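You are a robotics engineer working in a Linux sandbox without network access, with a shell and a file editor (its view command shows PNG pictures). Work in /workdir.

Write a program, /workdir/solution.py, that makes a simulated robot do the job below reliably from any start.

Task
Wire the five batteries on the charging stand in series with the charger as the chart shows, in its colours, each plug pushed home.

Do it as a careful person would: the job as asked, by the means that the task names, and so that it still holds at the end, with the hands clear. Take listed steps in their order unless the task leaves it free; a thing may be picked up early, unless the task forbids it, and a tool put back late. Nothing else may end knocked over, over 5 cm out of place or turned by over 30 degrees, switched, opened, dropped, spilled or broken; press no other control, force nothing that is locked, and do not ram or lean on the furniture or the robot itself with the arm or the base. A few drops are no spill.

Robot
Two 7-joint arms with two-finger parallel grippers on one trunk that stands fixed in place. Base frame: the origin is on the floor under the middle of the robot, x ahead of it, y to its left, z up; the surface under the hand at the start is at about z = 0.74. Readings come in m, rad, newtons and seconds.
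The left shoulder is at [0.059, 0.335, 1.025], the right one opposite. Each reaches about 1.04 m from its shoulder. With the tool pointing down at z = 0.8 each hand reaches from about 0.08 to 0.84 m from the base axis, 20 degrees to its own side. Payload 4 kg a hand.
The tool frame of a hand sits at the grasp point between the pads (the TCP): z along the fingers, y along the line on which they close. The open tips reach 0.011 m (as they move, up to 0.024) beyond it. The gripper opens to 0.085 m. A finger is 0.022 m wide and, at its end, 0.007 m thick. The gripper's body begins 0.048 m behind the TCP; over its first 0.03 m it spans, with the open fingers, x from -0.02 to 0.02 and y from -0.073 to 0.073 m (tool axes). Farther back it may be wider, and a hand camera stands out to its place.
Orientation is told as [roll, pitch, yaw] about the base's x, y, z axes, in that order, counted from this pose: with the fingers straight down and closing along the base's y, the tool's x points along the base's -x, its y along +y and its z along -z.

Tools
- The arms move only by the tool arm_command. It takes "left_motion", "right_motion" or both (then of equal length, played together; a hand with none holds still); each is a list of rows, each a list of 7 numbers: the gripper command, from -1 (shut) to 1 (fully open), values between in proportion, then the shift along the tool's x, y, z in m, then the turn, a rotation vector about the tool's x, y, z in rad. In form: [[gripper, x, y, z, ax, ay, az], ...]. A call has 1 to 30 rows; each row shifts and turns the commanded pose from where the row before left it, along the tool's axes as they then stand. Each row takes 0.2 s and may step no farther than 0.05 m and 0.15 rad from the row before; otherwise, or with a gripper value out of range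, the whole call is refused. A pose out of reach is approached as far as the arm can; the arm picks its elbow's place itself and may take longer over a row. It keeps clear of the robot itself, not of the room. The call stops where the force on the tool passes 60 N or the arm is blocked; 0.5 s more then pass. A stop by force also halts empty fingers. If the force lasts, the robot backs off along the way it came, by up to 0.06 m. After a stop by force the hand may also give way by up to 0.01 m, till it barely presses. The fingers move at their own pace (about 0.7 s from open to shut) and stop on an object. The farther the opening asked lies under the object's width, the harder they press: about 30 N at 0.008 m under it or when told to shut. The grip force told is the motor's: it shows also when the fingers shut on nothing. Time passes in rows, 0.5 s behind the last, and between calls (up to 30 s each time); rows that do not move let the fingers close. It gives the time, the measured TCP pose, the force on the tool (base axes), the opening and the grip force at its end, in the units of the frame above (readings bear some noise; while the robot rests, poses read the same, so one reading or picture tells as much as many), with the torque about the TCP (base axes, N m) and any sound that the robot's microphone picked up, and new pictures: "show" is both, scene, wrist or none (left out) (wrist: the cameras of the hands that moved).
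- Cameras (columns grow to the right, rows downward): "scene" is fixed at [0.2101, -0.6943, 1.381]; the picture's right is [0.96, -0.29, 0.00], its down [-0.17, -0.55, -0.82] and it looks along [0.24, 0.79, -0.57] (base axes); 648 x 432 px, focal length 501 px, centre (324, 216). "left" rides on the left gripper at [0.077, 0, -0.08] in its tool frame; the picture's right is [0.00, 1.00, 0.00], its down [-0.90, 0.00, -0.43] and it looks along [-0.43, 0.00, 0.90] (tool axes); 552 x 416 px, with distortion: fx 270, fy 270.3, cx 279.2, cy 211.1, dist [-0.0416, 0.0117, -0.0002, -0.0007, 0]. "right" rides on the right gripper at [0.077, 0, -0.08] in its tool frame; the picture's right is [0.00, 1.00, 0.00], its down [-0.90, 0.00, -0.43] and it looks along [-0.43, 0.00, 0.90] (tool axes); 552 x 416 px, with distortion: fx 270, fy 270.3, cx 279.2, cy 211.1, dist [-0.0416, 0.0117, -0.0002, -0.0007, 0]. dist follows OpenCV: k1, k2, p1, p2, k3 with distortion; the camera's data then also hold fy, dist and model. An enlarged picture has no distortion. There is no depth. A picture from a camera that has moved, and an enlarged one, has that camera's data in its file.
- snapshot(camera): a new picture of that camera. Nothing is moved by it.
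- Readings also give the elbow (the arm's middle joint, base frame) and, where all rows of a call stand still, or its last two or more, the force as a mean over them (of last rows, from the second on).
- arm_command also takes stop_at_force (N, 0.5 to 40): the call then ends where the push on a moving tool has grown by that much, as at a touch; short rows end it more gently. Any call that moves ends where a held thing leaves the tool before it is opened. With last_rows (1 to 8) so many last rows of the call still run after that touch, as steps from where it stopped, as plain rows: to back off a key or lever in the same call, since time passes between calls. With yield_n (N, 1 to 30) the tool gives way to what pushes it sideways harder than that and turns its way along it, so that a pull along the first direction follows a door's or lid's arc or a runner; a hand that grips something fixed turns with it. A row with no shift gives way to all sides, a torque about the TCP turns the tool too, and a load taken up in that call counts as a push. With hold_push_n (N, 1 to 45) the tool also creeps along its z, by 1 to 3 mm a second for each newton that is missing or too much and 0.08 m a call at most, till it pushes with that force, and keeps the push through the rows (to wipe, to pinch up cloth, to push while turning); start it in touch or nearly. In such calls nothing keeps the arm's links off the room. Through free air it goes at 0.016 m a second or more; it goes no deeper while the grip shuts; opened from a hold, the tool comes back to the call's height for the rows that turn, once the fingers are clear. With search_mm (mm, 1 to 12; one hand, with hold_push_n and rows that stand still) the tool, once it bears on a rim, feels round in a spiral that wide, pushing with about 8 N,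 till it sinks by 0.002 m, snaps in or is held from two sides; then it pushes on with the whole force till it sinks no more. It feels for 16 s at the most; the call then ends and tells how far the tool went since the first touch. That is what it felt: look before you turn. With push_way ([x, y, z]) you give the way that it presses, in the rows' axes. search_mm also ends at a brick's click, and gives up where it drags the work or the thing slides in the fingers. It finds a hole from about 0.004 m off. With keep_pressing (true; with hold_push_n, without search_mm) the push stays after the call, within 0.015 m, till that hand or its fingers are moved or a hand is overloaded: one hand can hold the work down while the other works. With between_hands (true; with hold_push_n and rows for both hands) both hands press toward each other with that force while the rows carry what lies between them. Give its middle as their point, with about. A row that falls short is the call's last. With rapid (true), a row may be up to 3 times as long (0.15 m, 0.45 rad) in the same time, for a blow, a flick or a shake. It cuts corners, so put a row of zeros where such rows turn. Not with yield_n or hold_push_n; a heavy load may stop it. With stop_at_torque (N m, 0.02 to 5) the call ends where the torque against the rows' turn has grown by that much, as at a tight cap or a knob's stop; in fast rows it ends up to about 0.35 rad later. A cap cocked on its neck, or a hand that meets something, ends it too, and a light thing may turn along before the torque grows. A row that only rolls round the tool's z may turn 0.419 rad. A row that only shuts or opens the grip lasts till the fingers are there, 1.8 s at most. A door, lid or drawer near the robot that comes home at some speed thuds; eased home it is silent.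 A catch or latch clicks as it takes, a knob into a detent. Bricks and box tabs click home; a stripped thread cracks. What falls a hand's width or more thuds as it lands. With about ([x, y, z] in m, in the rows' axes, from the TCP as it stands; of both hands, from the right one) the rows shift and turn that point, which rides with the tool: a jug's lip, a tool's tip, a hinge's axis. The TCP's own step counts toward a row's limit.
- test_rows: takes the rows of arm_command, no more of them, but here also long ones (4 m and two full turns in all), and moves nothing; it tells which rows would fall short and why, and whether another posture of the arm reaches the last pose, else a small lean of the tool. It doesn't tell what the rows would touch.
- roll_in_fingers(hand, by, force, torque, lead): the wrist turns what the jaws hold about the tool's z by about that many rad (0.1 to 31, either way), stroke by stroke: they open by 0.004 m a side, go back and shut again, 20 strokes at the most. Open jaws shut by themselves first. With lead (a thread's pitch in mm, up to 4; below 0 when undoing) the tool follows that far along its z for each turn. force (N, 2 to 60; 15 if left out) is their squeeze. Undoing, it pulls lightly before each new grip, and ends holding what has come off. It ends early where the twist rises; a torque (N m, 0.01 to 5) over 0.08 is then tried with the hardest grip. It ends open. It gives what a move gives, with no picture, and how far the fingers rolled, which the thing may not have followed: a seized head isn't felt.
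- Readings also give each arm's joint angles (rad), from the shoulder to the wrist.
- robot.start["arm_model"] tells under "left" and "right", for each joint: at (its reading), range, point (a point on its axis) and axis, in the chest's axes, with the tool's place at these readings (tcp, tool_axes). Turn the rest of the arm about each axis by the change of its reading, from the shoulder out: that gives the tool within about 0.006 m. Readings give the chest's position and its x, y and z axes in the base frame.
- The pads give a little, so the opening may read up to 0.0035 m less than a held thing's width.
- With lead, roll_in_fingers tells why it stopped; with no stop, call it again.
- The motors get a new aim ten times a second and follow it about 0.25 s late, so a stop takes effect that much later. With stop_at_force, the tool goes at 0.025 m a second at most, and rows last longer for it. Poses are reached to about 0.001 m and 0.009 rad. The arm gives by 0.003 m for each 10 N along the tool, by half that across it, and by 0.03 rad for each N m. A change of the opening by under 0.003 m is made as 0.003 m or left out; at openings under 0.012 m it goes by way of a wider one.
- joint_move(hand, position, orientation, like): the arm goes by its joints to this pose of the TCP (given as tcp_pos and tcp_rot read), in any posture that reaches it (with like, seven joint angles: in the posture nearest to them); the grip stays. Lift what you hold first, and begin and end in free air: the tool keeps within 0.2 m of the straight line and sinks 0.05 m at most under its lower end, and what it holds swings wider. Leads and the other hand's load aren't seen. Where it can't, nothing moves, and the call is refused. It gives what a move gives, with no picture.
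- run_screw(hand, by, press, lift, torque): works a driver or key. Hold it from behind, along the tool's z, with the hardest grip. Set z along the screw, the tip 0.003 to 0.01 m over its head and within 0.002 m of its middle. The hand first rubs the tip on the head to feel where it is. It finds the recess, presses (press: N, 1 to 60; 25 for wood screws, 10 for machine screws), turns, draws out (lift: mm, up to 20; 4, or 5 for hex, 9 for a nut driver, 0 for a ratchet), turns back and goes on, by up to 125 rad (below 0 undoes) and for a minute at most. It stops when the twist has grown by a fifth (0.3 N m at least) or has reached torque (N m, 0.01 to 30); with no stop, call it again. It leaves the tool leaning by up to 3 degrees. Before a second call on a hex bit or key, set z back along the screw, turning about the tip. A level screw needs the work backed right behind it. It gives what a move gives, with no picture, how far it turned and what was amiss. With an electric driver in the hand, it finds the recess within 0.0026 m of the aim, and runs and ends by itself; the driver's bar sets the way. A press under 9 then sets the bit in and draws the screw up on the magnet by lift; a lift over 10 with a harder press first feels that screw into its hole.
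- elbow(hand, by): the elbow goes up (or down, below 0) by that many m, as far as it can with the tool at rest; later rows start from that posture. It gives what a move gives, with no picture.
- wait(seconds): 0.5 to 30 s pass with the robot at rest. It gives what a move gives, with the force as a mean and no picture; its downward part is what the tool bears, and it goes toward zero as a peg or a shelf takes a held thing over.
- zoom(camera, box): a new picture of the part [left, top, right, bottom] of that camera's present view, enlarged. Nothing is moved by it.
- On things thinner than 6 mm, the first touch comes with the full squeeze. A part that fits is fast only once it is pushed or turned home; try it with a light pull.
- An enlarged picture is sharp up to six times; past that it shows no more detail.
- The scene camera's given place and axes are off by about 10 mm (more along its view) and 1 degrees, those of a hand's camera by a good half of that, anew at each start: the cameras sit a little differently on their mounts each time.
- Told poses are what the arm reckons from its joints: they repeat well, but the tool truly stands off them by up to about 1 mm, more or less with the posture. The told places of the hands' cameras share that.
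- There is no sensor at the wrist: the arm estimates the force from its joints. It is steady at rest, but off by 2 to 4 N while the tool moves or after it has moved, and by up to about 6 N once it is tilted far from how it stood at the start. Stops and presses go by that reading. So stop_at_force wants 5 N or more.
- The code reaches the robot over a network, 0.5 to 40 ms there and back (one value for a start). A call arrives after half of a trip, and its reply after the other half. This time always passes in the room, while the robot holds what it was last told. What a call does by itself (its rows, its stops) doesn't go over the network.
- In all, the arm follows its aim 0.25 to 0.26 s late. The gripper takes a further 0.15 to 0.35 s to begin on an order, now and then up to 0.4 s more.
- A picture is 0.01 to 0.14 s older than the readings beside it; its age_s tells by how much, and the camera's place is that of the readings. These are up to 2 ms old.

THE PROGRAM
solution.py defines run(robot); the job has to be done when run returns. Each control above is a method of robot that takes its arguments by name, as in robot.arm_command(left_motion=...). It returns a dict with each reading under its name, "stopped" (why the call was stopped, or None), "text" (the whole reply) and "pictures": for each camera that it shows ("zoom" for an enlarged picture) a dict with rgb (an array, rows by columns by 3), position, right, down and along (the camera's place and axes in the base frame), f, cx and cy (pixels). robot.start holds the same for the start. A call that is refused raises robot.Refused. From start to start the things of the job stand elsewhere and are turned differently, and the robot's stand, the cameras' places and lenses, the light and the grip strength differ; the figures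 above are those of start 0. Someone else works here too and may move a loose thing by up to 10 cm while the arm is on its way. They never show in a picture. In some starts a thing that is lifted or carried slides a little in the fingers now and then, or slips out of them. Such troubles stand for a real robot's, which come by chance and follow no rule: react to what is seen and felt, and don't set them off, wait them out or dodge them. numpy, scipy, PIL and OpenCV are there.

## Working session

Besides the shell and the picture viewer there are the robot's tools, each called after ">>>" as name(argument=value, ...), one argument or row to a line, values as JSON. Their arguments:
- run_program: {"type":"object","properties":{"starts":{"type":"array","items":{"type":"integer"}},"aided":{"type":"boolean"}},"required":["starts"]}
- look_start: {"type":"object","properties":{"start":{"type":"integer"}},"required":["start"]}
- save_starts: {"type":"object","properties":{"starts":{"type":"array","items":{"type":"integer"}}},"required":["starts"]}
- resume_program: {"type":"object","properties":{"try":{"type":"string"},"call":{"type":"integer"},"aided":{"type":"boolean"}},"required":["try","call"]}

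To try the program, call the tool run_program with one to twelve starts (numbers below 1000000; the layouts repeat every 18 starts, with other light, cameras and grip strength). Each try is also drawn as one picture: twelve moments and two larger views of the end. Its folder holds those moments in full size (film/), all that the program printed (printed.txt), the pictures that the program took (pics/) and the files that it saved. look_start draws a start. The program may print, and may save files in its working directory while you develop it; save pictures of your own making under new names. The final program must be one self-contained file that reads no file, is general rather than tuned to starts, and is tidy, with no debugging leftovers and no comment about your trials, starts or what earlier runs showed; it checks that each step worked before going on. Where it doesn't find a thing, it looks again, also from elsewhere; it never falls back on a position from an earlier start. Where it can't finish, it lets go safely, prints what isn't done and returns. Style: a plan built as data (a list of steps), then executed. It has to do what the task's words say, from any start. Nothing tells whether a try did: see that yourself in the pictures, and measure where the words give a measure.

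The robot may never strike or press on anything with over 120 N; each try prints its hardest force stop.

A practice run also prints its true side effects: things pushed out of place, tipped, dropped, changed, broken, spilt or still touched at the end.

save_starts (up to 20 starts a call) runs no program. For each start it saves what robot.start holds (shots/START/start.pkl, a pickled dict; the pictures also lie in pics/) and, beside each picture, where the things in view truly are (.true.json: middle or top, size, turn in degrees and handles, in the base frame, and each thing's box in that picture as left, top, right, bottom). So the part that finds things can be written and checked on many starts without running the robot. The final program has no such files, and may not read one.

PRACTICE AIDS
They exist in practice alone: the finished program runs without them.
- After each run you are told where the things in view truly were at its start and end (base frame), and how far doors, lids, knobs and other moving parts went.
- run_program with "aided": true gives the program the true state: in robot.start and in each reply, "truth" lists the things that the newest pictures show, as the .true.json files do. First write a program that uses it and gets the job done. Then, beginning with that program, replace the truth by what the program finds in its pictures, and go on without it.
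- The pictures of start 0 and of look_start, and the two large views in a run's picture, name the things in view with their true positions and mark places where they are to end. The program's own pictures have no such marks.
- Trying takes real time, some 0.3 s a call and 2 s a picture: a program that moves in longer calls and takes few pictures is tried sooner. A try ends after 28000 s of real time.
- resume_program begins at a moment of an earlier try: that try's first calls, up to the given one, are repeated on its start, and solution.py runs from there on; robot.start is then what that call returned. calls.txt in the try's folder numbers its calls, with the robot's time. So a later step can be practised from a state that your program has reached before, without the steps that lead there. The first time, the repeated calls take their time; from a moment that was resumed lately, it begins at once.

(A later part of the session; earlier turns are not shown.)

>>> run_program(
  starts=[34002,34022,34042,34067,34087,34106,34111,34131,34151,34171,34190,34210],
)

```text
start 34002: the program ran to its end; ended at 865 s after 498 calls; force stops 0; side effects: none; picture: runs/031_start34002/film.png
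truly, at the start (base frame, m): red lead middle [0.326, 0.207, 0.743]; red plug middle [0.42, 0.239, 0.747], turned -81.0 degrees; red plug middle [0.424, 0.21, 0.747], turned -77.0 degrees; blue lead middle [0.262, 0.2, 0.745]; blue plug middle [0.344, 0.258, 0.747], turned -66.0 degrees; blue plug middle [0.362, 0.211, 0.747], turned -73.0 degrees; blue lead middle [0.392, 0.082, 0.743]; blue plug middle [0.491, 0.098, 0.747], turned -93.0 degrees; blue plug middle [0.488, 0.056, 0.747], turned -93.0 degrees; blue lead middle [0.319, -0.042, 0.743]; blue plug middle [0.408, 0.003, 0.747], turned -74.0 degrees; blue plug middle [0.419, -0.038, 0.747], turned -78.0 degrees; blue lead middle [0.318, -0.215, 0.743]; blue plug middle [0.418, -0.22, 0.747], turned -105.0 degrees; blue plug middle [0.407, -0.26, 0.747], turned -105.0 degrees; black lead middle [0.29, -0.159, 0.746]
truly, at the end (base frame, m): red lead middle [0.435, 0.278, 0.787]; red plug middle [0.53, 0.32, 0.802], turned -90.0 degrees; red plug middle [0.53, 0.234, 0.802], turned -90.0 degrees; blue lead middle [0.434, 0.17, 0.787]; blue plug middle [0.53, 0.198, 0.802], turned -90.0 degrees; blue plug middle [0.53, 0.146, 0.802], turned -90.0 degrees; blue lead middle [0.436, 0.064, 0.785]; blue plug middle [0.53, 0.11, 0.802], turned -90.0 degrees; blue plug middle [0.53, 0.022, 0.802], turned -90.0 degrees; blue lead middle [0.435, 0.015, 0.787]; blue plug middle [0.53, 0.058, 0.802], turned -90.0 degrees; blue plug middle [0.53, -0.03, 0.802], turned -89.0 degrees; blue lead middle [0.435, -0.11, 0.787]; blue plug middle [0.53, -0.066, 0.802], turned -90.0 degrees; blue plug middle [0.53, -0.154, 0.802], turned -90.0 degrees; black lead middle [0.437, -0.18, 0.794]
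The black plug for minus of the charger: something is in the way of the fingers. Looking again.
All twelve plugs are home, wired as the chart shows.

start 34022: the program ran to its end; ended at 863 s after 485 calls; force stops 0; side effects: none; picture: runs/031_start34022/film.png
truly, at the start (base frame, m): red lead middle [0.365, 0.01, 0.743]; red plug middle [0.454, 0.054, 0.747], turned -76.0 degrees; red plug middle [0.464, 0.013, 0.747], turned -76.0 degrees; blue lead middle [0.413, 0.177, 0.743]; blue plug middle [0.509, 0.149, 0.747], turned -119.0 degrees; blue plug middle [0.488, 0.112, 0.747], turned -119.0 degrees; blue lead middle [0.364, -0.08, 0.746]; blue plug middle [0.443, -0.034, 0.749], turned 130.0 degrees; blue plug middle [0.46, -0.059, 0.747], turned 96.0 degrees; blue lead middle [0.424, -0.146, 0.743]; blue plug middle [0.524, -0.149, 0.747], turned -101.0 degrees; blue plug middle [0.514, -0.188, 0.747], turned -104.0 degrees; blue lead middle [0.36, -0.404, 0.746]; blue plug middle [0.456, -0.407, 0.747], turned 95.0 degrees; blue plug middle [0.449, -0.435, 0.749], turned 61.0 degrees; black lead middle [0.417, -0.294, 0.743]
truly, at the end (base frame, m): red lead middle [0.485, 0.128, 0.787]; red plug middle [0.58, 0.17, 0.802], turned -90.0 degrees; red plug middle [0.58, 0.084, 0.802], turned -90.0 degrees; blue lead middle [0.484, 0.02, 0.787]; blue plug middle [0.58, 0.048, 0.802], turned -90.0 degrees; blue plug middle [0.58, -0.004, 0.802], turned -90.0 degrees; blue lead middle [0.486, -0.087, 0.79]; blue plug middle [0.58, -0.128, 0.802], turned 90.0 degrees; blue plug middle [0.58, -0.04, 0.802], turned 90.0 degrees; blue lead middle [0.501, -0.134, 0.786]; blue plug middle [0.58, -0.092, 0.802], turned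 -90.0 degrees; blue plug middle [0.58, -0.18, 0.802], turned -90.0 degrees; blue lead middle [0.496, -0.264, 0.795]; blue plug middle [0.58, -0.304, 0.802], turned -89.0 degrees; blue plug middle [0.58, -0.216, 0.802], turned 90.0 degrees; black lead middle [0.487, -0.327, 0.79]
The blue plug for plus of battery 3: something is in the way of the fingers. Looking again.
The blue plug for plus of battery 5: the plug is no longer where it was seen. Looking again.
All twelve plugs are home, wired as the chart shows.

start 34042: the program ran to its end; ended at 825 s after 466 calls; force stops 0; side effects: none; picture: runs/031_start34042/film.png
truly, at the start (base frame, m): red lead middle [0.292, 0.191, 0.743]; red plug middle [0.391, 0.2, 0.747], turned -97.0 degrees; red plug middle [0.386, 0.158, 0.747], turned -97.0 degrees; blue lead middle [0.377, 0.384, 0.743]; blue plug middle [0.476, 0.397, 0.747], turned -95.0 degrees; blue plug middle [0.472, 0.355, 0.747], turned -95.0 degrees; blue lead middle [0.38, 0.14, 0.744]; blue plug middle [0.464, 0.183, 0.747], turned -67.0 degrees; blue plug middle [0.48, 0.145, 0.747], turned -67.0 degrees; blue lead middle [0.386, 0.052, 0.743]; blue plug middle [0.483, 0.077, 0.747], turned -88.0 degrees; blue plug middle [0.484, 0.035, 0.747], turned -88.0 degrees; blue lead middle [0.313, -0.211, 0.745]; blue plug middle [0.413, -0.2, 0.747], turned -95.0 degrees; blue plug middle [0.408, -0.243, 0.747], turned -97.0 degrees; black lead middle [0.37, -0.178, 0.743]
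truly, at the end (base frame, m): red lead middle [0.449, 0.274, 0.782]; red plug middle [0.53, 0.32, 0.802], turned -90.0 degrees; red plug middle [0.53, 0.234, 0.802], turned -90.0 degrees; blue lead middle [0.434, 0.171, 0.787]; blue plug middle [0.53, 0.198, 0.802], turned -90.0 degrees; blue plug middle [0.53, 0.146, 0.802], turned -90.0 degrees; blue lead middle [0.437, 0.075, 0.785]; blue plug middle [0.53, 0.11, 0.802], turned -90.0 degrees; blue plug middle [0.53, 0.022, 0.802], turned -90.0 degrees; blue lead middle [0.435, 0.015, 0.788]; blue plug middle [0.53, 0.058, 0.802], turned -90.0 degrees; blue plug middle [0.53, -0.03, 0.802], turned -90.0 degrees; blue lead middle [0.436, -0.11, 0.784]; blue plug middle [0.53, -0.066, 0.802], turned -90.0 degrees; blue plug middle [0.53, -0.154, 0.802], turned -90.0 degrees; black lead middle [0.452, -0.173, 0.795]
All twelve plugs are home, wired as the chart shows.

start 34067: the program ran to its end; ended at 699 s after 438 calls; force stops 0; side effects: none; picture: runs/031_start34067/film.png
truly, at the start (base frame, m): red lead middle [0.401, 0.199, 0.743]; red plug middle [0.5, 0.195, 0.747], turned -104.0 degrees; red plug middle [0.49, 0.154, 0.747], turned -104.0 degrees; blue lead middle [0.449, 0.365, 0.743]; blue plug middle [0.544, 0.332, 0.747], turned -121.0 degrees; blue plug middle [0.522, 0.296, 0.747], turned -121.0 degrees; blue lead middle [0.381, 0.056, 0.743]; blue plug middle [0.477, 0.081, 0.747], turned -88.0 degrees; blue plug middle [0.479, 0.039, 0.747], turned -88.0 degrees; blue lead middle [0.424, -0.051, 0.743]; blue plug middle [0.524, -0.045, 0.747], turned -99.0 degrees; blue plug middle [0.518, -0.087, 0.747], turned -99.0 degrees; blue lead middle [0.428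, -0.326, 0.743]; blue plug middle [0.523, -0.294, 0.747], turned -84.0 degrees; blue plug middle [0.527, -0.336, 0.747], turned -84.0 degrees; black lead middle [0.346, -0.15, 0.743]
truly, at the end (base frame, m): red lead middle [0.485, 0.228, 0.787]; red plug middle [0.58, 0.27, 0.802], turned -90.0 degrees; red plug middle [0.58, 0.184, 0.802], turned -90.0 degrees; blue lead middle [0.484, 0.121, 0.786]; blue plug middle [0.58, 0.148, 0.802], turned -91.0 degrees; blue plug middle [0.58, 0.096, 0.802], turned -90.0 degrees; blue lead middle [0.488, 0.015, 0.779]; blue plug middle [0.58, 0.06, 0.802], turned -90.0 degrees; blue plug middle [0.58, -0.028, 0.802], turned -90.0 degrees; blue lead middle [0.485, -0.035, 0.787]; blue plug middle [0.58, 0.008, 0.802], turned -90.0 degrees; blue plug middle [0.58, -0.08, 0.802], turned -90.0 degrees; blue lead middle [0.486, -0.16, 0.784]; blue plug middle [0.58, -0.116, 0.802], turned -90.0 degrees; blue plug middle [0.58, -0.204, 0.802], turned -90.0 degrees; black lead middle [0.488, -0.228, 0.789]
All twelve plugs are home, wired as the chart shows.

start 34087: the program ran to its end; ended at 803 s after 470 calls; force stops 0; side effects: none; picture: runs/031_start34087/film.png
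truly, at the start (base frame, m): red lead middle [0.469, 0.147, 0.743]; red plug middle [0.568, 0.16, 0.747], turned -94.0 degrees; red plug middle [0.565, 0.119, 0.747], turned -94.0 degrees; blue lead middle [0.397, 0.225, 0.743]; blue plug middle [0.495, 0.243, 0.747], turned -92.0 degrees; blue plug middle [0.494, 0.201, 0.747], turned -92.0 degrees; blue lead middle [0.471, -0.012, 0.745]; blue plug middle [0.555, 0.049, 0.747], turned -65.0 degrees; blue plug middle [0.564, 0.008, 0.747], turned -63.0 degrees; blue lead middle [0.455, -0.065, 0.745]; blue plug middle [0.552, -0.049, 0.747], turned -91.0 degrees; blue plug middle [0.553, -0.079, 0.747], turned -88.0 degrees; blue lead middle [0.458, -0.318, 0.743]; blue plug middle [0.558, -0.311, 0.747], turned -98.0 degrees; blue plug middle [0.552, -0.353, 0.747], turned -98.0 degrees; black lead middle [0.433, -0.176, 0.743]
truly, at the end (base frame, m): red lead middle [0.536, 0.222, 0.788]; red plug middle [0.63, 0.27, 0.802], turned -90.0 degrees; red plug middle [0.63, 0.184, 0.802], turned -90.0 degrees; blue lead middle [0.536, 0.121, 0.78]; blue plug middle [0.63, 0.148, 0.802], turned -90.0 degrees; blue plug middle [0.63, 0.096, 0.802], turned -90.0 degrees; blue lead middle [0.542, 0.013, 0.77]; blue plug middle [0.63, 0.06, 0.802], turned -90.0 degrees; blue plug middle [0.63, -0.028, 0.802], turned -90.0 degrees; blue lead middle [0.535, -0.035, 0.788]; blue plug middle [0.63, 0.008, 0.802], turned -90.0 degrees; blue plug middle [0.63, -0.08, 0.802], turned -90.0 degrees; blue lead middle [0.535, -0.16, 0.785]; blue plug middle [0.63, -0.116, 0.802], turned -90.0 degrees; blue plug middle [0.63, -0.204, 0.802], turned -90.0 degrees; black lead middle [0.537, -0.228, 0.786]
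The blue plug for minus of battery 3: something is in the way of the fingers. Looking again.
All twelve plugs are home, wired as the chart shows.

start 34106: the program ran to its end; ended at 824 s after 468 calls; force stops 0; side effects: none; picture: runs/031_start34106/film.png
truly, at the start (base frame, m): red lead middle [0.485, 0.185, 0.743]; red plug middle [0.574, 0.229, 0.747], turned -76.0 degrees; red plug middle [0.584, 0.189, 0.747], turned -76.0 degrees; blue lead middle [0.42, 0.352, 0.743]; blue plug middle [0.52, 0.357, 0.747], turned -99.0 degrees; blue plug middle [0.513, 0.316, 0.747], turned -99.0 degrees; blue lead middle [0.446, 0.042, 0.747]; blue plug middle [0.52, 0.113, 0.747], turned -55.0 degrees; blue plug middle [0.542, 0.066, 0.748], turned -64.0 degrees; blue lead middle [0.439, 0.033, 0.743]; blue plug middle [0.539, 0.02, 0.747], turned -109.0 degrees; blue plug middle [0.522, -0.022, 0.747], turned -111.0 degrees; blue lead middle [0.433, -0.237, 0.743]; blue plug middle [0.532, -0.221, 0.747], turned -93.0 degrees; blue plug middle [0.53, -0.263, 0.747], turned -93.0 degrees; black lead middle [0.405, -0.143, 0.743]
truly, at the end (base frame, m): red lead middle [0.535, 0.278, 0.787]; red plug middle [0.63, 0.32, 0.802], turned -90.0 degrees; red plug middle [0.63, 0.234, 0.802], turned -90.0 degrees; blue lead middle [0.534, 0.17, 0.786]; blue plug middle [0.63, 0.198, 0.802], turned -90.0 degrees; blue plug middle [0.63, 0.146, 0.802], turned -90.0 degrees; blue lead middle [0.537, 0.065, 0.78]; blue plug middle [0.63, 0.11, 0.802], turned -90.0 degrees; blue plug middle [0.63, 0.022, 0.802], turned -90.0 degrees; blue lead middle [0.537, 0.023, 0.784]; blue plug middle [0.63, 0.058, 0.802], turned -90.0 degrees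; blue plug middle [0.63, -0.03, 0.802], turned -90.0 degrees; blue lead middle [0.536, -0.11, 0.783]; blue plug middle [0.63, -0.066, 0.802], turned -90.0 degrees; blue plug middle [0.63, -0.154, 0.802], turned -90.0 degrees; black lead middle [0.552, -0.172, 0.793]
All twelve plugs are home, wired as the chart shows.

start 34111: the program ran to its end; ended at 758 s after 454 calls; force stops 0; side effects: none; picture: runs/031_start34111/film.png
truly, at the start (base frame, m): red lead middle [0.421, 0.141, 0.743]; red plug middle [0.516, 0.113, 0.747], turned -118.0 degrees; red plug middle [0.497, 0.076, 0.747], turned -118.0 degrees; blue lead middle [0.397, 0.264, 0.743]; blue plug middle [0.497, 0.26, 0.747], turned -104.0 degrees; blue plug middle [0.486, 0.22, 0.747], turned -104.0 degrees; blue lead middle [0.414, 0.052, 0.743]; blue plug middle [0.508, 0.019, 0.747], turned -122.0 degrees; blue plug middle [0.486, -0.017, 0.747], turned -122.0 degrees; blue lead middle [0.41, -0.072, 0.743]; blue plug middle [0.504, -0.107, 0.747], turned -123.0 degrees; blue plug middle [0.481, -0.142, 0.747], turned -123.0 degrees; blue lead middle [0.442, -0.358, 0.743]; blue plug middle [0.515, -0.29, 0.747], turned -59.0 degrees; blue plug middle [0.536, -0.326, 0.747], turned -59.0 degrees; black lead middle [0.344, -0.216, 0.743]
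truly, at the end (base frame, m): red lead middle [0.485, 0.178, 0.787]; red plug middle [0.58, 0.22, 0.802], turned -90.0 degrees; red plug middle [0.58, 0.134, 0.802], turned -90.0 degrees; blue lead middle [0.484, 0.07, 0.788]; blue plug middle [0.58, 0.098, 0.802], turned -90.0 degrees; blue plug middle [0.58, 0.046, 0.802], turned -90.0 degrees; blue lead middle [0.487, -0.034, 0.78]; blue plug middle [0.58, 0.01, 0.802], turned -90.0 degrees; blue plug middle [0.58, -0.078, 0.802], turned -90.0 degrees; blue lead middle [0.488, -0.088, 0.783]; blue plug middle [0.58, -0.042, 0.802], turned -90.0 degrees; blue plug middle [0.58, -0.13, 0.802], turned -90.0 degrees; blue lead middle [0.486, -0.211, 0.784]; blue plug middle [0.58, -0.166, 0.802], turned -90.0 degrees; blue plug middle [0.58, -0.254, 0.802], turned -90.0 degrees; black lead middle [0.502, -0.272, 0.792]
All twelve plugs are home, wired as the chart shows.

start 34131: the program ran to its end; ended at 667 s after 414 calls; force stops 0; side effects: none; picture: runs/031_start34131/film.png
truly, at the start (base frame, m): red lead middle [0.416, 0.242, 0.743]; red plug middle [0.515, 0.247, 0.747], turned -99.0 degrees; red plug middle [0.508, 0.205, 0.747], turned -99.0 degrees; blue lead middle [0.328, 0.262, 0.744]; blue plug middle [0.427, 0.286, 0.747], turned -86.0 degrees; blue plug middle [0.423, 0.247, 0.747], turned -85.0 degrees; blue lead middle [0.408, 0.057, 0.743]; blue plug middle [0.501, 0.092, 0.747], turned -82.0 degrees; blue plug middle [0.507, 0.05, 0.747], turned -82.0 degrees; blue lead middle [0.433, -0.03, 0.743]; blue plug middle [0.531, -0.009, 0.747], turned -90.0 degrees; blue plug middle [0.531, -0.051, 0.747], turned -90.0 degrees; blue lead middle [0.417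, -0.233, 0.743]; blue plug middle [0.504, -0.184, 0.747], turned -73.0 degrees; blue plug middle [0.516, -0.224, 0.747], turned -73.0 degrees; black lead middle [0.356, -0.118, 0.743]
truly, at the end (base frame, m): red lead middle [0.485, 0.278, 0.787]; red plug middle [0.58, 0.32, 0.802], turned -90.0 degrees; red plug middle [0.58, 0.234, 0.802], turned -90.0 degrees; blue lead middle [0.484, 0.17, 0.788]; blue plug middle [0.58, 0.198, 0.802], turned -90.0 degrees; blue plug middle [0.58, 0.146, 0.802], turned -90.0 degrees; blue lead middle [0.486, 0.065, 0.785]; blue plug middle [0.58, 0.11, 0.802], turned -91.0 degrees; blue plug middle [0.58, 0.022, 0.802], turned -90.0 degrees; blue lead middle [0.485, 0.015, 0.787]; blue plug middle [0.58, 0.058, 0.802], turned -90.0 degrees; blue plug middle [0.58, -0.03, 0.802], turned -90.0 degrees; blue lead middle [0.485, -0.109, 0.785]; blue plug middle [0.58, -0.066, 0.802], turned -90.0 degrees; blue plug middle [0.58, -0.154, 0.802], turned -90.0 degrees; black lead middle [0.487, -0.177, 0.787]
All twelve plugs are home, wired as the chart shows.

start 34151: the program ran to its end; ended at 747 s after 439 calls; force stops 0; side effects: none; picture: runs/031_start34151/film.png
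truly, at the start (base frame, m): red lead middle [0.467, -0.011, 0.743]; red plug middle [0.55, 0.044, 0.747], turned -69.0 degrees; red plug middle [0.566, 0.005, 0.747], turned -69.0 degrees; blue lead middle [0.402, 0.113, 0.743]; blue plug middle [0.498, 0.141, 0.747], turned -86.0 degrees; blue plug middle [0.501, 0.1, 0.747], turned -86.0 degrees; blue lead middle [0.475, -0.076, 0.743]; blue plug middle [0.569, -0.043, 0.747], turned -83.0 degrees; blue plug middle [0.574, -0.085, 0.747], turned -83.0 degrees; blue lead middle [0.467, -0.147, 0.743]; blue plug middle [0.567, -0.152, 0.747], turned -105.0 degrees; blue plug middle [0.556, -0.192, 0.747], turned -105.0 degrees; blue lead middle [0.47, -0.477, 0.743]; blue plug middle [0.543, -0.409, 0.747], turned -60.0 degrees; blue plug middle [0.564, -0.446, 0.747], turned -60.0 degrees; black lead middle [0.442, -0.252, 0.743]
truly, at the end (base frame, m): red lead middle [0.535, 0.128, 0.787]; red plug middle [0.63, 0.17, 0.802], turned -90.0 degrees; red plug middle [0.63, 0.084, 0.802], turned -90.0 degrees; blue lead middle [0.534, 0.021, 0.787]; blue plug middle [0.63, 0.048, 0.802], turned -90.0 degrees; blue plug middle [0.63, -0.004, 0.802], turned -90.0 degrees; blue lead middle [0.537, -0.085, 0.782]; blue plug middle [0.63, -0.04, 0.802], turned -90.0 degrees; blue plug middle [0.63, -0.128, 0.802], turned -90.0 degrees; blue lead middle [0.535, -0.135, 0.787]; blue plug middle [0.63, -0.092, 0.802], turned -90.0 degrees; blue plug middle [0.63, -0.18, 0.802], turned -90.0 degrees; blue lead middle [0.535, -0.26, 0.785]; blue plug middle [0.63, -0.216, 0.802], turned -90.0 degrees; blue plug middle [0.63, -0.304, 0.802], turned -90.0 degrees; black lead middle [0.537, -0.328, 0.787]
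All twelve plugs are home, wired as the chart shows.

start 34171: the program ran to its end; ended at 677 s after 422 calls; force stops 0; side effects: none; picture: runs/031_start34171/film.png
truly, at the start (base frame, m): red lead middle [0.375, 0.183, 0.743]; red plug middle [0.474, 0.193, 0.747], turned -96.0 degrees; red plug middle [0.47, 0.151, 0.747], turned -96.0 degrees; blue lead middle [0.374, 0.317, 0.743]; blue plug middle [0.473, 0.326, 0.747], turned -97.0 degrees; blue plug middle [0.468, 0.284, 0.747], turned -97.0 degrees; blue lead middle [0.336, 0.077, 0.743]; blue plug middle [0.436, 0.073, 0.747], turned -105.0 degrees; blue plug middle [0.425, 0.032, 0.747], turned -105.0 degrees; blue lead middle [0.312, -0.064, 0.743]; blue plug middle [0.403, -0.024, 0.747], turned -79.0 degrees; blue plug middle [0.411, -0.065, 0.747], turned -79.0 degrees; blue lead middle [0.303, -0.289, 0.743]; blue plug middle [0.402, -0.281, 0.747], turned -98.0 degrees; blue plug middle [0.397, -0.323, 0.747], turned -98.0 degrees; black lead middle [0.347, -0.212, 0.743]
truly, at the end (base frame, m): red lead middle [0.435, 0.228, 0.786]; red plug middle [0.53, 0.27, 0.802], turned -90.0 degrees; red plug middle [0.53, 0.184, 0.802], turned -90.0 degrees; blue lead middle [0.434, 0.12, 0.786]; blue plug middle [0.53, 0.148, 0.802], turned -90.0 degrees; blue plug middle [0.53, 0.096, 0.802], turned -90.0 degrees; blue lead middle [0.435, 0.014, 0.786]; blue plug middle [0.53, 0.06, 0.802], turned -90.0 degrees; blue plug middle [0.53, -0.028, 0.802], turned -90.0 degrees; blue lead middle [0.435, -0.034, 0.787]; blue plug middle [0.53, 0.008, 0.802], turned -90.0 degrees; blue plug middle [0.53, -0.08, 0.802], turned -90.0 degrees; blue lead middle [0.435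, -0.16, 0.786]; blue plug middle [0.53, -0.116, 0.802], turned -90.0 degrees; blue plug middle [0.53, -0.204, 0.802], turned -90.0 degrees; black lead middle [0.437, -0.227, 0.787]
All twelve plugs are home, wired as the chart shows.

start 34190: the program ran to its end; ended at 710 s after 428 calls; force stops 0; side effects: none; picture: runs/031_start34190/film.png
truly, at the start (base frame, m): red lead middle [0.503, 0.197, 0.743]; red plug middle [0.602, 0.197, 0.747], turned -102.0 degrees; red plug middle [0.593, 0.156, 0.747], turned -102.0 degrees; blue lead middle [0.537, 0.345, 0.743]; blue plug middle [0.636, 0.33, 0.747], turned -111.0 degrees; blue plug middle [0.621, 0.291, 0.747], turned -111.0 degrees; blue lead middle [0.527, 0.094, 0.743]; blue plug middle [0.619, 0.054, 0.747], turned -126.0 degrees; blue plug middle [0.594, 0.02, 0.747], turned -126.0 degrees; blue lead middle [0.517, -0.127, 0.743]; blue plug middle [0.602, -0.073, 0.747], turned -70.0 degrees; blue plug middle [0.616, -0.113, 0.747], turned -70.0 degrees; blue lead middle [0.54, -0.369, 0.743]; blue plug middle [0.635, -0.335, 0.747], turned -83.0 degrees; blue plug middle [0.64, -0.377, 0.747], turned -83.0 degrees; black lead middle [0.538, -0.187, 0.743]
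truly, at the end (base frame, m): red lead middle [0.585, 0.228, 0.787]; red plug middle [0.68, 0.27, 0.802], turned -90.0 degrees; red plug middle [0.68, 0.184, 0.802], turned -91.0 degrees; blue lead middle [0.584, 0.121, 0.788]; blue plug middle [0.68, 0.148, 0.802], turned -90.0 degrees; blue plug middle [0.68, 0.096, 0.802], turned -90.0 degrees; blue lead middle [0.585, 0.015, 0.786]; blue plug middle [0.68, 0.06, 0.802], turned -90.0 degrees; blue plug middle [0.68, -0.028, 0.802], turned -90.0 degrees; blue lead middle [0.585, -0.035, 0.788]; blue plug middle [0.68, 0.008, 0.802], turned -90.0 degrees; blue plug middle [0.68, -0.08, 0.802], turned -90.0 degrees; blue lead middle [0.585, -0.16, 0.786]; blue plug middle [0.68, -0.116, 0.802], turned -90.0 degrees; blue plug middle [0.68, -0.204, 0.802], turned -90.0 degrees; black lead middle [0.587, -0.227, 0.787]
All twelve plugs are home, wired as the chart shows.

start 34210: the program ran to its end; ended at 717 s after 433 calls; force stops 0; side effects: none; picture: runs/031_start34210/film.png
truly, at the start (base frame, m): red lead middle [0.491, 0.087, 0.743]; red plug middle [0.59, 0.098, 0.747], turned -96.0 degrees; red plug middle [0.586, 0.056, 0.747], turned -96.0 degrees; blue lead middle [0.426, 0.206, 0.743]; blue plug middle [0.52, 0.239, 0.747], turned -83.0 degrees; blue plug middle [0.526, 0.198, 0.747], turned -83.0 degrees; blue lead middle [0.438, -0.037, 0.743]; blue plug middle [0.536, -0.017, 0.747], turned -91.0 degrees; blue plug middle [0.535, -0.059, 0.747], turned -91.0 degrees; blue lead middle [0.482, -0.145, 0.743]; blue plug middle [0.573, -0.118, 0.747], turned -76.0 degrees; blue plug middle [0.583, -0.159, 0.747], turned -76.0 degrees; blue lead middle [0.444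, -0.268, 0.743]; blue plug middle [0.542, -0.288, 0.747], turned -114.0 degrees; blue plug middle [0.525, -0.326, 0.747], turned -114.0 degrees; black lead middle [0.38, -0.179, 0.743]
truly, at the end (base frame, m): red lead middle [0.535, 0.175, 0.787]; red plug middle [0.63, 0.22, 0.802], turned -90.0 degrees; red plug middle [0.63, 0.134, 0.802], turned -90.0 degrees; blue lead middle [0.534, 0.071, 0.786]; blue plug middle [0.63, 0.098, 0.802], turned -90.0 degrees; blue plug middle [0.63, 0.046, 0.802], turned -90.0 degrees; blue lead middle [0.535, -0.033, 0.786]; blue plug middle [0.63, 0.01, 0.802], turned -90.0 degrees; blue plug middle [0.63, -0.078, 0.802], turned -90.0 degrees; blue lead middle [0.536, -0.074, 0.789]; blue plug middle [0.63, -0.042, 0.802], turned -90.0 degrees; blue plug middle [0.63, -0.13, 0.802], turned -90.0 degrees; blue lead middle [0.536, -0.211, 0.784]; blue plug middle [0.63, -0.166, 0.802], turned -90.0 degrees; blue plug middle [0.63, -0.254, 0.802], turned -90.0 degrees; black lead middle [0.552, -0.272, 0.794]
All twelve plugs are home, wired as the chart shows.
```

```bash
cd /workdir && cat dev/o21.py; ls runs/031_start34002 runs/031_start34002/pics | head -40; python3 dev/o21.py $(cd runs; ls -d 031_*)
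```

```text
import sys,glob,cv2,numpy as np
ims=[]
for run in sys.argv[1:]:
    fs=sorted(glob.glob(f'/workdir/runs/{run}/pics/*.png'),key=lambda f:int(f.split('/')[-1].split('_')[0]))
    fs=[f for f in fs if 'zoom' not in f][-24:]
    for f in (fs[2],fs[10],fs[15],fs[21]):
        im=cv2.imread(f)[130:,60:500]; im=cv2.resize(im,(340,221),interpolation=cv2.INTER_AREA); cv2.putText(im,run[9:],(4,14),0,.5,(0,255,255),1); ims.append(im)
M=np.vstack([np.hstack(ims[i:i+4]) for i in range(0,len(ims),4)]); cv2.imwrite('/workdir/pics/m.png',M)
runs/031_start34002:
calls.txt
film
film.png
pics
printed.txt
solution.py

runs/031_start34002/pics:
000_left.json
000_left.png
000_right.json
000_right.png
000_scene.json
000_scene.png
004_left.json
004_left.png
006_left.json
006_left.png
008_left.json
008_left.png
011_left.json
011_left.png
013_left.json
013_left.png
015_left.json
015_left.png
019_right.json
019_right.png
022_right.json
022_right.png
024_right.json
024_right.png
026_right.json
026_right.png
029_right.json
029_right.png
032_right.json
032_right.png
034_right.json
```

```bash
cd /workdir && sed -n 420,900p solution.py
```

```text
        rough = spot_stand(first)
        fit = rough and fit_stand(rough, [first] + calibration_views(rig, rough))
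        if fit:
            stand, rig.mount_error = fit
            return stand
    raise Trouble("the charging stand was not found")


# ---------------------------------------------------------------- plugs and cables

def box_corners(xs, ys, zs):
    return np.array(list(itertools.product(xs, ys, zs)), float)


def silhouette(view, solids):
    """The mask of the convex solids, each given by its corners."""
    mask = np.zeros(view.rgb.shape[:2], np.uint8)
    for corners in solids:
        pairs = np.array(list(itertools.combinations(corners, 2)))
        share = np.linspace(0, 1, 21)[:, None, None]
        points = (pairs[:, 0] * share + pairs[:, 1] * (1 - share)).reshape(-1, 3)
        points = points[(points - view.position) @ view.axes[:, 2] > 0.012]
        if len(points) > 2:
            cv2.fillConvexPoly(mask, cv2.convexHull(view.project(points).astype(np.int32)), 1)
    return mask > 0


def finger_solids(opening, pad=0.0):
    """The fingers and their links as convex solids in the tool's frame."""
    solids, wide = [], FINGER_HALF_WIDTH + pad
    tip = TIP_REACH - 0.012 * (opening / FULL_OPENING) ** 3
    for side in (1, -1):
        inner, outer = side * (opening / 2 - pad), side * (opening / 2 + 0.0075 + pad)
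        solids.append(box_corners([-wide, wide], [inner, outer], [tip - 0.04, tip + pad]))
        solids.append(np.vstack([
            box_corners([-wide - 0.003, wide + 0.003], [inner, outer + side * 0.004], [tip - 0.04, tip - 0.022]),
            box_corners([-wide, wide], [outer + side * 0.02], [tip - 0.05]),
            box_corners([-wide, wide], [side * (0.062 + 0.14 * opening)], [-0.07]),
            box_corners([-0.021, 0.021], [side * 0.004, side * 0.04], [-0.045, -0.07])]))
    return solids


def stand_solid(stand):
    return np.array([stand.at(*c) for c in box_corners([-0.014, 0.18], [-0.34, 0.34], [0.0, STAND_HEIGHT])])


def read_colours(view, stand):
    """Give the view its maps: how much each pixel is of a lead's colour or brass, and where that can be told.

    The table's own colour counts as white.
    """
    rgb = cv2.GaussianBlur(view.rgb.astype(np.float32), (0, 0), 0.6)
    at, axes = view.tool
    fingers = silhouette(view, [at + solid @ axes.T for solid in finger_solids(view.opening, 0.001)])
    behind = silhouette(view, [stand_solid(stand)])
    grid = np.stack(np.meshgrid(np.arange(0, rgb.shape[1], 4), np.arange(0, rgb.shape[0], 4)), -1)
    inward, left, _ = np.moveaxis(stand.local(view.on_level(grid, stand.table)), -1, 0)
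    bare = (inward > -0.27) & (inward < -0.02) & (abs(left) < 0.5) & ~(fingers | behind)[::4, ::4]
    red, green, blue = np.moveaxis(rgb / np.median(rgb[::4, ::4][bare], axis=0), -1, 0)
    light, grey = np.maximum.reduce([red, green, blue]), np.minimum.reduce([red, green, blue])
    size = int(0.06 * view.f / (view.position[2] - stand.table)) | 1
    surround = cv2.morphologyEx(grey, cv2.MORPH_CLOSE, np.ones((size, size), np.uint8))
    redness = (red - green) / (red + green + 0.1)
    yellowness = (green - blue) / np.minimum(green + blue + 0.1, 1.1) * ramp(rgb[..., 2], 250, 230)
    maps = {"red": ramp(redness, 0.14, 0.40),
            "blue": ramp((blue - red) / (blue + red + 0.1), 0.10, 0.42) * ramp(blue, 0.25, 0.45),
            "brass": ramp(yellowness, 0.06, 0.24) * (1 - ramp(redness, 0.25, 0.40))}
    coloured = np.maximum.reduce(list(maps.values()))
    dark = ramp(1 - light / np.maximum(surround, 0.05), 0.28, 0.54)
    gloss = cv2.getStructuringElement(cv2.MORPH_ELLIPSE, (size // 11 | 1,) * 2)
    maps["black"] = cv2.morphologyEx(dark * (1 - coloured), cv2.MORPH_CLOSE, gloss) * (1 - coloured)
    anything = np.maximum(coloured, maps["black"])
    view.maps = {}
    for colour in COLOURS:
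        known = ~fingers if colour != "black" else ~fingers & ~behind & (surround > 0.4)
        other = np.clip(anything - maps[colour] - maps["brass"], 0, 1) * ~behind
        layers = [maps[colour] * known, maps["brass"] * ~fingers, other * known, known]
        view.maps[colour] = np.dstack(layers).astype(np.float32)
    return view


def sample_maps(views, colour, points):
    """For each view and point: how much it is of this colour, brass or another lead, and whether that is known."""
    return np.moveaxis(np.array([view.sample(view.maps[colour], points) for view in views]), -1, 0)


@dataclass(eq=False)
class Plug:
    """A plug by the middle of its barrel's front and the way its pin points."""
    colour: str
    front: np.ndarray
    way: np.ndarray
    score: float = 1.0
    socket: int = None

    @property
    def middle(self):
        return self.front - self.way * BARREL_LENGTH / 2

    @property
    def tail(self):
        return self.front - self.way * (BARREL_LENGTH + BOOT_LENGTH)

    @property
    def yaw(self):
        return float(np.arctan2(self.way[1], self.way[0]))

    @property
    def pitch(self):
        return float(np.arcsin(self.way[2]))


@dataclass(eq=False)
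class Lead:
    colour: str
    plugs: tuple
    path: np.ndarray = field(repr=False)
    margin: float = 0.0

    @property
    def anchored(self):
        return any(plug.socket is not None for plug in self.plugs)

    def other(self, plug):
        return self.plugs[plug is self.plugs[0]]

    def path_from(self, plug):
        return self.path if plug is self.plugs[0] else self.path[::-1]


def plug_probes(margin):
    """Points just inside and outside a plug's outline: along, across, the lean of its round ends, then
    what should be seen there (colour, brass) and the weight of each."""
    probes, radius, length = [], BARREL_RADIUS, BARREL_LENGTH
    for along, side in itertools.product(np.linspace(-0.024, -0.004, 5), (1, -1)):
        probes += [(along, side * (radius - margin), 0, 1, 0, 1, 0), (along, side * (radius + margin), 0, 0, 0, 0.6, 0)]
    probes += [(along, 0, 0, 1, 0, 1, 0) for along in (-0.007, -0.014, -0.021, -0.032, -0.037)]
    for side in (1, -1):
        probes += [(-margin, side * 0.004, 0.0057, 1, 0, 1, 0), (margin, side * 0.0052, 0.0047, 0, 0, 1, 0),
                   (-length + margin + 0.001, side * 0.0052, -0.004, 1, 0, 0.6, 0),
                   (-length - 0.001 - 1.5 * margin, side * (0.0046 + margin), -0.003, 0, 0, 0.6, 0),
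                   (-0.036, side * (0.0033 + margin), 0, 0, 0, 0.6, 0)]
        probes += [(along, side * (PIN_RADIUS + margin), 0, 0, 0, 0.3, 0.5) for along in (0.011, 0.014)]
        probes += [(along, side * max(PIN_RADIUS - margin, 0), 0, 0, 1, 0, 0.8) for along in (0.011, 0.014)]
    probes += [(margin + 0.0005, 0, radius, 0, 1, 0, 1), (PIN_LENGTH - margin - 0.0005, 0, 0.001, 0, 1, 0, 1.5),
               (PIN_LENGTH + margin, 0, 0.001, 0, 0, 0, 1.5)]
    return np.array(probes)


def plug_scores(views, colour, fronts, ways, margin):
    """How well plugs at these places explain the views (1 at best)."""
    probes = plug_probes(margin)
    misfit, weight = 0.0, 0.0
    for view in views:
        ray = unit(fronts - view.position)
        across = np.cross(ways, ray)
        sine = np.maximum(np.linalg.norm(across, axis=1, keepdims=True), 0.35)
        along = probes[:, 0] + probes[:, 2] * abs((ways * ray).sum(1, keepdims=True)) / sine
        points = fronts[:, None] + along[..., None] * ways[:, None] + probes[:, 1, None] * unit(across)[:, None]
        own, brass, other, known = np.moveaxis(view.sample(view.maps[colour], points), -1, 0)
        hidden = 1 - 0.6 * other
        misfit = misfit + (probes[:, 5] * abs(own - probes[:, 3] * known * hidden)
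                           + probes[:, 6] * abs(brass - probes[:, 4] * known * hidden) * known).sum(1)
        weight = weight + ((probes[:, 5] + probes[:, 6]) * known).sum(1)
    prior = 0.1 * probes[:, 5:].sum()
    return 1 - (2 * misfit + prior) / (weight + prior)


def climb(score, start, spread, rounds=7, count=250):
    """The best parameters near the start, found by sampling ever closer to the best ones so far."""
    random = np.random.default_rng(0)
    mean, root, best, best_score = np.array(start, float), np.diag(spread), None, -np.inf
    for _ in range(rounds):
        trials = mean + random.standard_normal((count, len(mean))) @ root.T
        trials[0] = mean
        scores = score(trials)
        elite = trials[np.argsort(-scores)[:count // 8]]
        if scores.max() > best_score:
            best, best_score = elite[0], float(scores.max())
        root = np.linalg.cholesky((elite - mean).T @ (elite - mean) / len(elite) + np.diag(np.square(spread)) * 1e-4)
        mean = elite.mean(0)
    return best, best_score


def resting_penalty(stand, fronts, ways):
    """Plugs cannot lie in the table, and they mostly lie flat on it."""
    rises = np.stack([fronts[:, 2], fronts[:, 2] - BARREL_LENGTH * ways[:, 2]]) - stand.table - BARREL_RADIUS
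    return (np.maximum(-rises - 0.001, 0) * 30 + np.minimum(abs(rises), 0.004) * 2).sum(0)


def refine_plug(views, stand, plug):
    """The plug's best fit near this place. One that comes close to the table is taken to rest on it, and to lie
    flat if it is nearly level."""
    def score(trials):
        ways = heading(trials[:, 3], trials[:, 4])
        fronts = trials[:, :3] + ways * BARREL_LENGTH / 2
        return plug_scores(views, plug.colour, fronts, ways, 0.0018) - resting_penalty(stand, fronts, ways)

    best, value = climb(score, [*plug.middle, plug.yaw, plug.pitch], [0.002, 0.002, 0.002, 0.1, 0.1])
    flat = -0.075 < best[4] < 0.06 and best[2] < stand.table + BARREL_RADIUS + 0.002
    way = heading(best[3], 0.0 if flat else best[4] + 0.02)
    front = best[:3] + way * BARREL_LENGTH / 2
    underside = min(-BARREL_RADIUS, -BARREL_RADIUS - BARREL_LENGTH * way[2], PIN_LENGTH * way[2] - PIN_RADIUS)
    clearance = front[2] + underside - stand.table
    return Plug(plug.colour, front - UP * clearance * (clearance < 0.003), way, value)


def plug_seeds(views, stand, colour, span):
    """Places where the views agree on a patch of this colour as thick as a barrel, and those with a brass pin."""
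    grain = 0.002
    inward, left = np.meshgrid(np.arange(-0.37, 0.05, grain), np.arange(span[0], span[1], grain), indexing="ij")
    free = (inward < -0.003) | (abs(left) > 0.345)
    plane = stand.at(0, 0, 0) + np.stack([inward, left, 0 * left], -1) @ stand.axes.T
    heights = np.r_[np.arange(0.007, 0.03, 0.005), np.arange(0.034, 0.10, 0.007)]
    disc = cv2.getStructuringElement(cv2.MORPH_ELLIPSE, (7, 7)).astype(np.float32)
    barrels, pins = [], []
    for height in heights:
        own, brass, other, known = sample_maps(views, colour, plane + height * UP)
        hidden = np.clip(1.3 * other + own, 0, 0.85)
        agreed = np.minimum((np.maximum(own, hidden) + 1 - known).min(0), np.sort(own, axis=0)[-2])
        barrels.append(cv2.filter2D(agreed, -1, disc / disc.sum()) - height)
        near = cv2.dilate(np.sort(own, axis=0)[-2], np.ones((15, 15), np.uint8))
        pins.append(cv2.blur(np.sort(brass, axis=0)[-2], (3, 3)) * near - height)

    def peaks(volume, least, count):
        found = np.argwhere((volume == ndimage.maximum_filter(volume, (5, 7, 7))) & (volume > least))
        return [plane[i, j] + heights[k] * UP for k, i, j in sorted(found, key=lambda p: -volume[tuple(p)])[:count]]

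    return peaks(np.array(barrels) * free, 0.5, 30), peaks(np.array(pins) * free, 0.2, 12)


def credit(views, plug):
    """How far the plug can be believed: 0 unless its barrel shows its colour and its pin is brass or hidden."""
    def along(start, end):
        return sample_maps(views, plug.colour, plug.front + np.linspace(start, end, 6)[None, :, None] * plug.way)

    own, _, _, known = along(0.003 - BARREL_LENGTH, -0.003)
    barrel = own.sum() / max(known.sum(), 1)
    own, brass, other, known = along(0.007, PIN_LENGTH - 0.002)
    pin = ((brass + 0.25 * (other + own * (plug.colour != "black"))).sum() + 0.5) / (np.maximum(known, brass).sum() + 2)
    return plug.score + barrel if plug.score > 0.42 and barrel > 0.35 and pin > 0.2 else 0.0


def gap_between(a, b):
    """The least distance between two sets of points."""
    return float(np.linalg.norm(a[:, None] - b[None], axis=2).min())


def plug_line(plug, ahead=-0.003):
    """Points on the plug's axis, from near the barrel's back to this far ahead of its front."""
    return plug.front + np.arange(0.004 - BARREL_LENGTH, ahead, 0.004)[:, None] * plug.way


def apart(plugs, known=()):
    """The plugs without those that take up the room of a known or an earlier one."""
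    kept = []
    for plug in plugs:
        if all(gap_between(plug_line(plug), plug_line(other)) > 0.010 for other in [*known, *kept]):
            kept.append(plug)
    return kept


def find_plugs(views, stand, colour, span, known):
    """The loose plugs of this colour within a span along the stand, besides those known."""
    yaws, pitches, shares = box_corners(np.arange(0, 2 * np.pi, 0.175), [0, 0.4, -0.4, -0.8, -1.2],
                                        np.linspace(0, 1, 7)).T
    ways, found = heading(yaws, pitches), []
    barrels, pins = plug_seeds(views, stand, colour, span)
    seeds = [(seed, 0.005 + 0.018 * shares) for seed in barrels] + [(seed, -0.004 - 0.011 * shares) for seed in pins]
    for seed, slides in seeds:
        sure = [plug for plug in [*known, *found] if plug.score > 0.7]
        if any(gap_between(plug_line(plug, PIN_LENGTH), seed[None]) < 0.005 for plug in sure):
            continue
        fronts = seed + ways * slides[:, None]
        scores = plug_scores(views, colour, fronts, ways, 0.0025) - resting_penalty(stand, fronts, ways)
        if scores.max() > 0.15:
            found.append(refine_plug(views, stand, Plug(colour, fronts[scores.argmax()], ways[scores.argmax()])))
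    return apart(sorted((plug for plug in found if credit(views, plug)), key=lambda plug: -plug.score), known)


CABLE_STRIDE = 0.005
DOUBLING_COST = 0.6


def doubled(offsets):
    """Whether points of cables so far apart would be seen as one."""
    return np.square(offsets) @ [1.0, 1.0, 0.25] < 0.004 ** 2


def cable_misfit(views, stand, colour, points):
    """How little the views speak for a cable of this colour at the points (0 at best)."""
    own, _, other, known = sample_maps(views, colour, points)
    missing = np.clip(known - 1.15 * own - 0.75 * other, 0, 1)
    seen = known.sum(0)
    local = stand.local(points)
    in_stand = (local[..., 0] > 0) & (local[..., 2] < STAND_HEIGHT) & (abs(local[..., 1]) < 0.32)
    sunk = np.maximum(-local[..., 2], 0) * np.where(local[..., 0] > -0.28, 300, 10)
    unseen = np.clip(2.5 - seen, 0, 2) * (0.12 + 2 * abs(local[..., 2]))
    return (missing.max(0) + missing.sum(0) / np.maximum(seen, 1)) / 2 + unseen + sunk + 2 * in_stand


def spread_out(points, ways, costs):
    """The indices of a search's states, the cheapest first, without doubles and with those in a crowd put back."""
    def cells(index, size, turns):
        return np.c_[points[index] / size, ways[index] * turns].round().astype(np.int64) @ 499 ** np.arange(6)

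    order = np.argsort(costs)[:len(costs) * 2 // 3 + 1]
    order = order[np.sort(np.unique(cells(order, [0.003, 0.002, 0.003], 3), return_index=True)[1])]
    coarse = cells(order, 0.015, 0.8)
    grouped = np.argsort(coarse, kind="stable")
    crowd = np.arange(len(order)) - np.searchsorted(coarse[grouped], coarse[grouped])
    return order[grouped][np.argsort(costs[order[grouped]] + 0.12 * crowd)]


def trace_cable(views, stand, plug, ends, width=350):
    """Follow the cable from a plug by a beam search; gives the cost and path to each of the other plugs."""
    angles = np.r_[0, np.arange(6) * np.pi / 3, (np.arange(8) + 0.5) * np.pi / 4, 0, np.pi]
    bends = np.r_[0, [0.16] * 6, [0.36] * 8, 0.55, 0.55]
    paths, ways, costs = plug.tail[None, None], -plug.way[None], np.zeros(1)
    best = {end: (np.inf, None) for end in ends}
    for length in np.arange(CABLE_STRIDE, CABLE_LENGTH * 1.05, CABLE_STRIDE):
        level = unit(np.cross(ways, UP + [0.01, 0.0, 0.0]))
        sideways = np.cos(angles)[:, None] * level[:, None] + np.sin(angles)[:, None] * np.cross(level, ways)[:, None]
        ways = np.cos(bends)[:, None] * ways[:, None] + np.sin(bends)[:, None] * sideways
        points = paths[:, -1:] + CABLE_STRIDE * ways
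        misfits = cable_misfit(views, stand, plug.colour, points)
        costs = costs[:, None] + misfits + 0.9 * bends ** 2 + 0.15 * ways[..., 2] ** 2
        points, ways, costs = points.reshape(-1, 3), ways.reshape(-1, 3), costs.ravel()
        to_go = np.min([np.linalg.norm(points - end.tail, axis=1) for end in ends], axis=0)
        keep = spread_out(points, ways, costs + np.maximum(to_go + length - CABLE_LENGTH, 0) / 0.004)[:width]
        points, ways, paths = points[keep], ways[keep], paths[keep // len(bends)]
        costs = costs[keep] + DOUBLING_COST * doubled(paths[:, :-4] - points[:, None]).any(1)
        paths = np.concatenate([paths, points[:, None]], axis=1)
        for end in ends if length > CABLE_LENGTH * 0.9 else ():
            short = np.linalg.norm(points - end.tail, axis=1)
            total = (costs + short / 0.004 + np.minimum(short / 0.008, 6) ** 2 + 4 * (1 - ways @ end.way)
                     + ((length - CABLE_LENGTH) / 0.008) ** 2)
            if total.min() < best[end][0]:
                best[end] = float(total.min()), paths[total.argmin()]
    return best


UNJOINED_COST = {"red": 90.0, "blue": 45.0, "black": 90.0}    # high where a colour has only one lead


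def pairings(plugs):
    """All ways to join some of the plugs in pairs; of two seated plugs none is joined to the other."""
    if len(plugs) < 2:
        yield []
        return
    first, rest = plugs[0], plugs[1:]
    yield from pairings(rest)
    for other in rest:
        if first.socket is None or other.socket is None:
            for pairs in pairings([plug for plug in rest if plug is not other]):
                yield [(first, other)] + pairs


def join_plugs(views, stand, plugs, earlier):
    """The leads that best explain these plugs of one colour, each with its margin over any other pairing.

    Two plugs that lie where the two ends of one lead lay earlier are likely to be that lead.
    """
    plugs = sorted(plugs, key=lambda plug: -plug.score)[:9]
    if len(plugs) < 2:
        return []
    traces = {plug: trace_cable(views, stand, plug, [end for end in plugs if end is not plug]) for plug in plugs}

    def cost(a, b):
        low, high = sorted([traces[a][b][0], traces[b][a][0]])
        unmoved = any(all(min(np.linalg.norm(p.middle - q.middle) for q in lead.plugs) < 0.008 for p in (a, b))
                      for lead in earlier)
        doubt = sum(40 * max(0.7 - p.score, 0.0) - 15 * (p.socket is not None) for p in (a, b))
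        return low + 0.3 * min(high - low, 15) + doubt - 20 * unmoved - UNJOINED_COST[a.colour]

    costs = {pair: cost(*pair) for pair in itertools.combinations(plugs, 2)}
    paths = {(a, b): traces[a][b][1] if traces[a][b][0] < traces[b][a][0] else traces[b][a][1][::-1] for a, b in costs}
    shared = {(p, q): DOUBLING_COST * doubled(paths[p][:, None] - paths[q]).any(1).sum()
              for p, q in itertools.permutations(costs, 2)}

    def total(pairs):
        return sum(costs[pair] for pair in pairs) + sum(shared[two] for two in itertools.combinations(pairs, 2))

    best, *others = sorted(pairings(plugs), key=total)
    margins = [total(next(pairs for pairs in others if pair not in pairs)) - total(best) for pair in best]
    return [Lead(pair[0].colour, pair, paths[pair], margin) for pair, margin in zip(best, margins)]


@dataclass
class Scene:
    """What one survey showed."""
    stand: Stand
    views: list
    plugs: list
    leads: list

    def lead_of(self, plug):
        return next((lead for lead in self.leads if plug in lead.plugs), None)

    def in_socket(self, index):
        return next((plug for plug in self.plugs if plug.socket == index), None)

    def free_leads(self, colour):
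        return [lead for lead in self.leads if lead.colour == colour and not lead.anchored]

    def obstacles(self, without):
        """All that lies around but this plug, as balls: their middles, radii and how hard they are to push aside."""
        balls = [np.zeros((0, 5))]
        parts = [(-0.037, -0.029, 0.0038, 1.5), (-0.023, -0.005, BARREL_RADIUS, 3.0), (0.002, 0.016, PIN_RADIUS, 1.5)]
        for plug, (start, end, radius, hardness) in itertools.product(self.plugs, parts):
            if plug is not without:
                line = plug.front + np.arange(start, end + 0.001, 0.003)[:, None] * plug.way
                balls.append(np.c_[line, np.tile([radius, hardness], (len(line), 1))])
        for lead in self.leads:
            path = lead.path_from(without)[4:] if without in lead.plugs else lead.path
            line = np.vstack([path, (path[1:] + path[:-1]) / 2])
            balls.append(np.c_[line, np.tile([CABLE_RADIUS, 1.0], (len(line), 1))])
        return np.vstack(balls)

    def loops(self, without):
        """Points on the cables of all plugged-in leads but this one."""
        paths = [lead.path for lead in self.leads if lead.anchored and lead is not without]
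        return np.vstack([np.zeros((0, 3)), *paths])

    def covered_to(self, plug):
        """How far along its cable a plug's lead last passes under a plugged-in one: 0 at the plug, None if nowhere."""
        lead = self.lead_of(plug)
        body = plug.front + np.arange(PIN_LENGTH, -0.036, -0.005)[:, None] * plug.way
        cable = lead.path_from(plug)[:None if lead.anchored else len(lead.path) // 2]
        lengths = np.r_[np.zeros(len(body)), CABLE_STRIDE * np.arange(len(cable))]
        offsets = self.loops(lead)[None] - np.vstack([body, cable])[:, None]
        near = np.linalg.norm(offsets[..., :2], axis=2) < np.where(lengths > 0, 0.005, 0.012)[:, None]
        under = (near & (offsets[..., 2] > 0.006)).any(1)
        return float(lengths[under].max()) if under.any() else None

    def room_map(self, lead):
        """A function that tells for points how far they are, seen from above, from the stand and the loops of
        other plugged-in leads, and how far from any other lead."""
        def cells(points):
            places = (self.stand.local(points)[..., :2] + [0.5, 0.7]) / 0.002
            return np.clip(places, 0, [299, 699]).round().astype(np.int32)

        loops, clutter = np.ones((2, 700, 300), np.uint8)
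        cv2.fillConvexPoly(loops, cv2.convexHull(cells(stand_solid(self.stand))), 0)
        for other in self.leads:
            if other is not lead:
                line = cells(np.vstack([other.plugs[0].front, other.path, other.plugs[1].front]))
                cv2.polylines(clutter, [line], False, 0)
                if other.anchored:
                    cv2.fillPoly(loops, [line], 0)
        for plug in self.plugs:
            if lead is None or plug not in lead.plugs or plug.socket is not None:
                line = cells(np.array([plug.front + PIN_LENGTH * plug.way, plug.tail]))
                cv2.polylines(clutter if plug.socket is None else loops, [line], False, 0, 5)
        maps = 0.002 * np.array([cv2.distanceTransform(m, cv2.DIST_L2, 5) for m in (loops, np.minimum(loops, clutter))])
        return lambda points: maps[:, cells(points)[..., 1], cells(points)[..., 0]]


def read_scene(views, stand, seated, mates, span, earlier=()):
    """The plugs and leads within a span along the stand.

    `seated` gives the colour in each filled socket, `mates` the socket that each one is wired to.
    """
    home = {k: Plug(colour, stand.socket(k), stand.inward, 1.0, k) for k, colour in seated.items()
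            if any(span[0] < SOCKET_Y[j] < span[1] for j in (k, mates[k]))}
    loose, leads = [], []
    for colour in COLOURS:
        found = find_plugs(views, stand, colour, span, list(home.values()))
        loose += found
        singles = [plug for k, plug in home.items() if plug.colour == colour and mates[k] not in home]
        leads += join_plugs(views, stand, singles + found, earlier)
    loose.sort(key=lambda plug: -credit(views, plug) - any(plug in lead.plugs for lead in leads))
    plugs = apart(loose) + list(home.values())
    leads = [lead for lead in leads if all(plug in plugs for plug in lead.plugs)]
    for a, b in [(home[k], home[mates[k]]) for k in home if k < mates[k] and mates[k] in home]:
        leads.append(Lead(a.colour, (a, b), trace_cable(views, stand, a, [b])[b][1]))
    return Scene(stand, views, plugs, leads)


def socket_gap(view, stand, colour, socket):
    """How much of a plug's pin shows in an enlarged view from above: 0 if it is home, None if there is no plug."""
```

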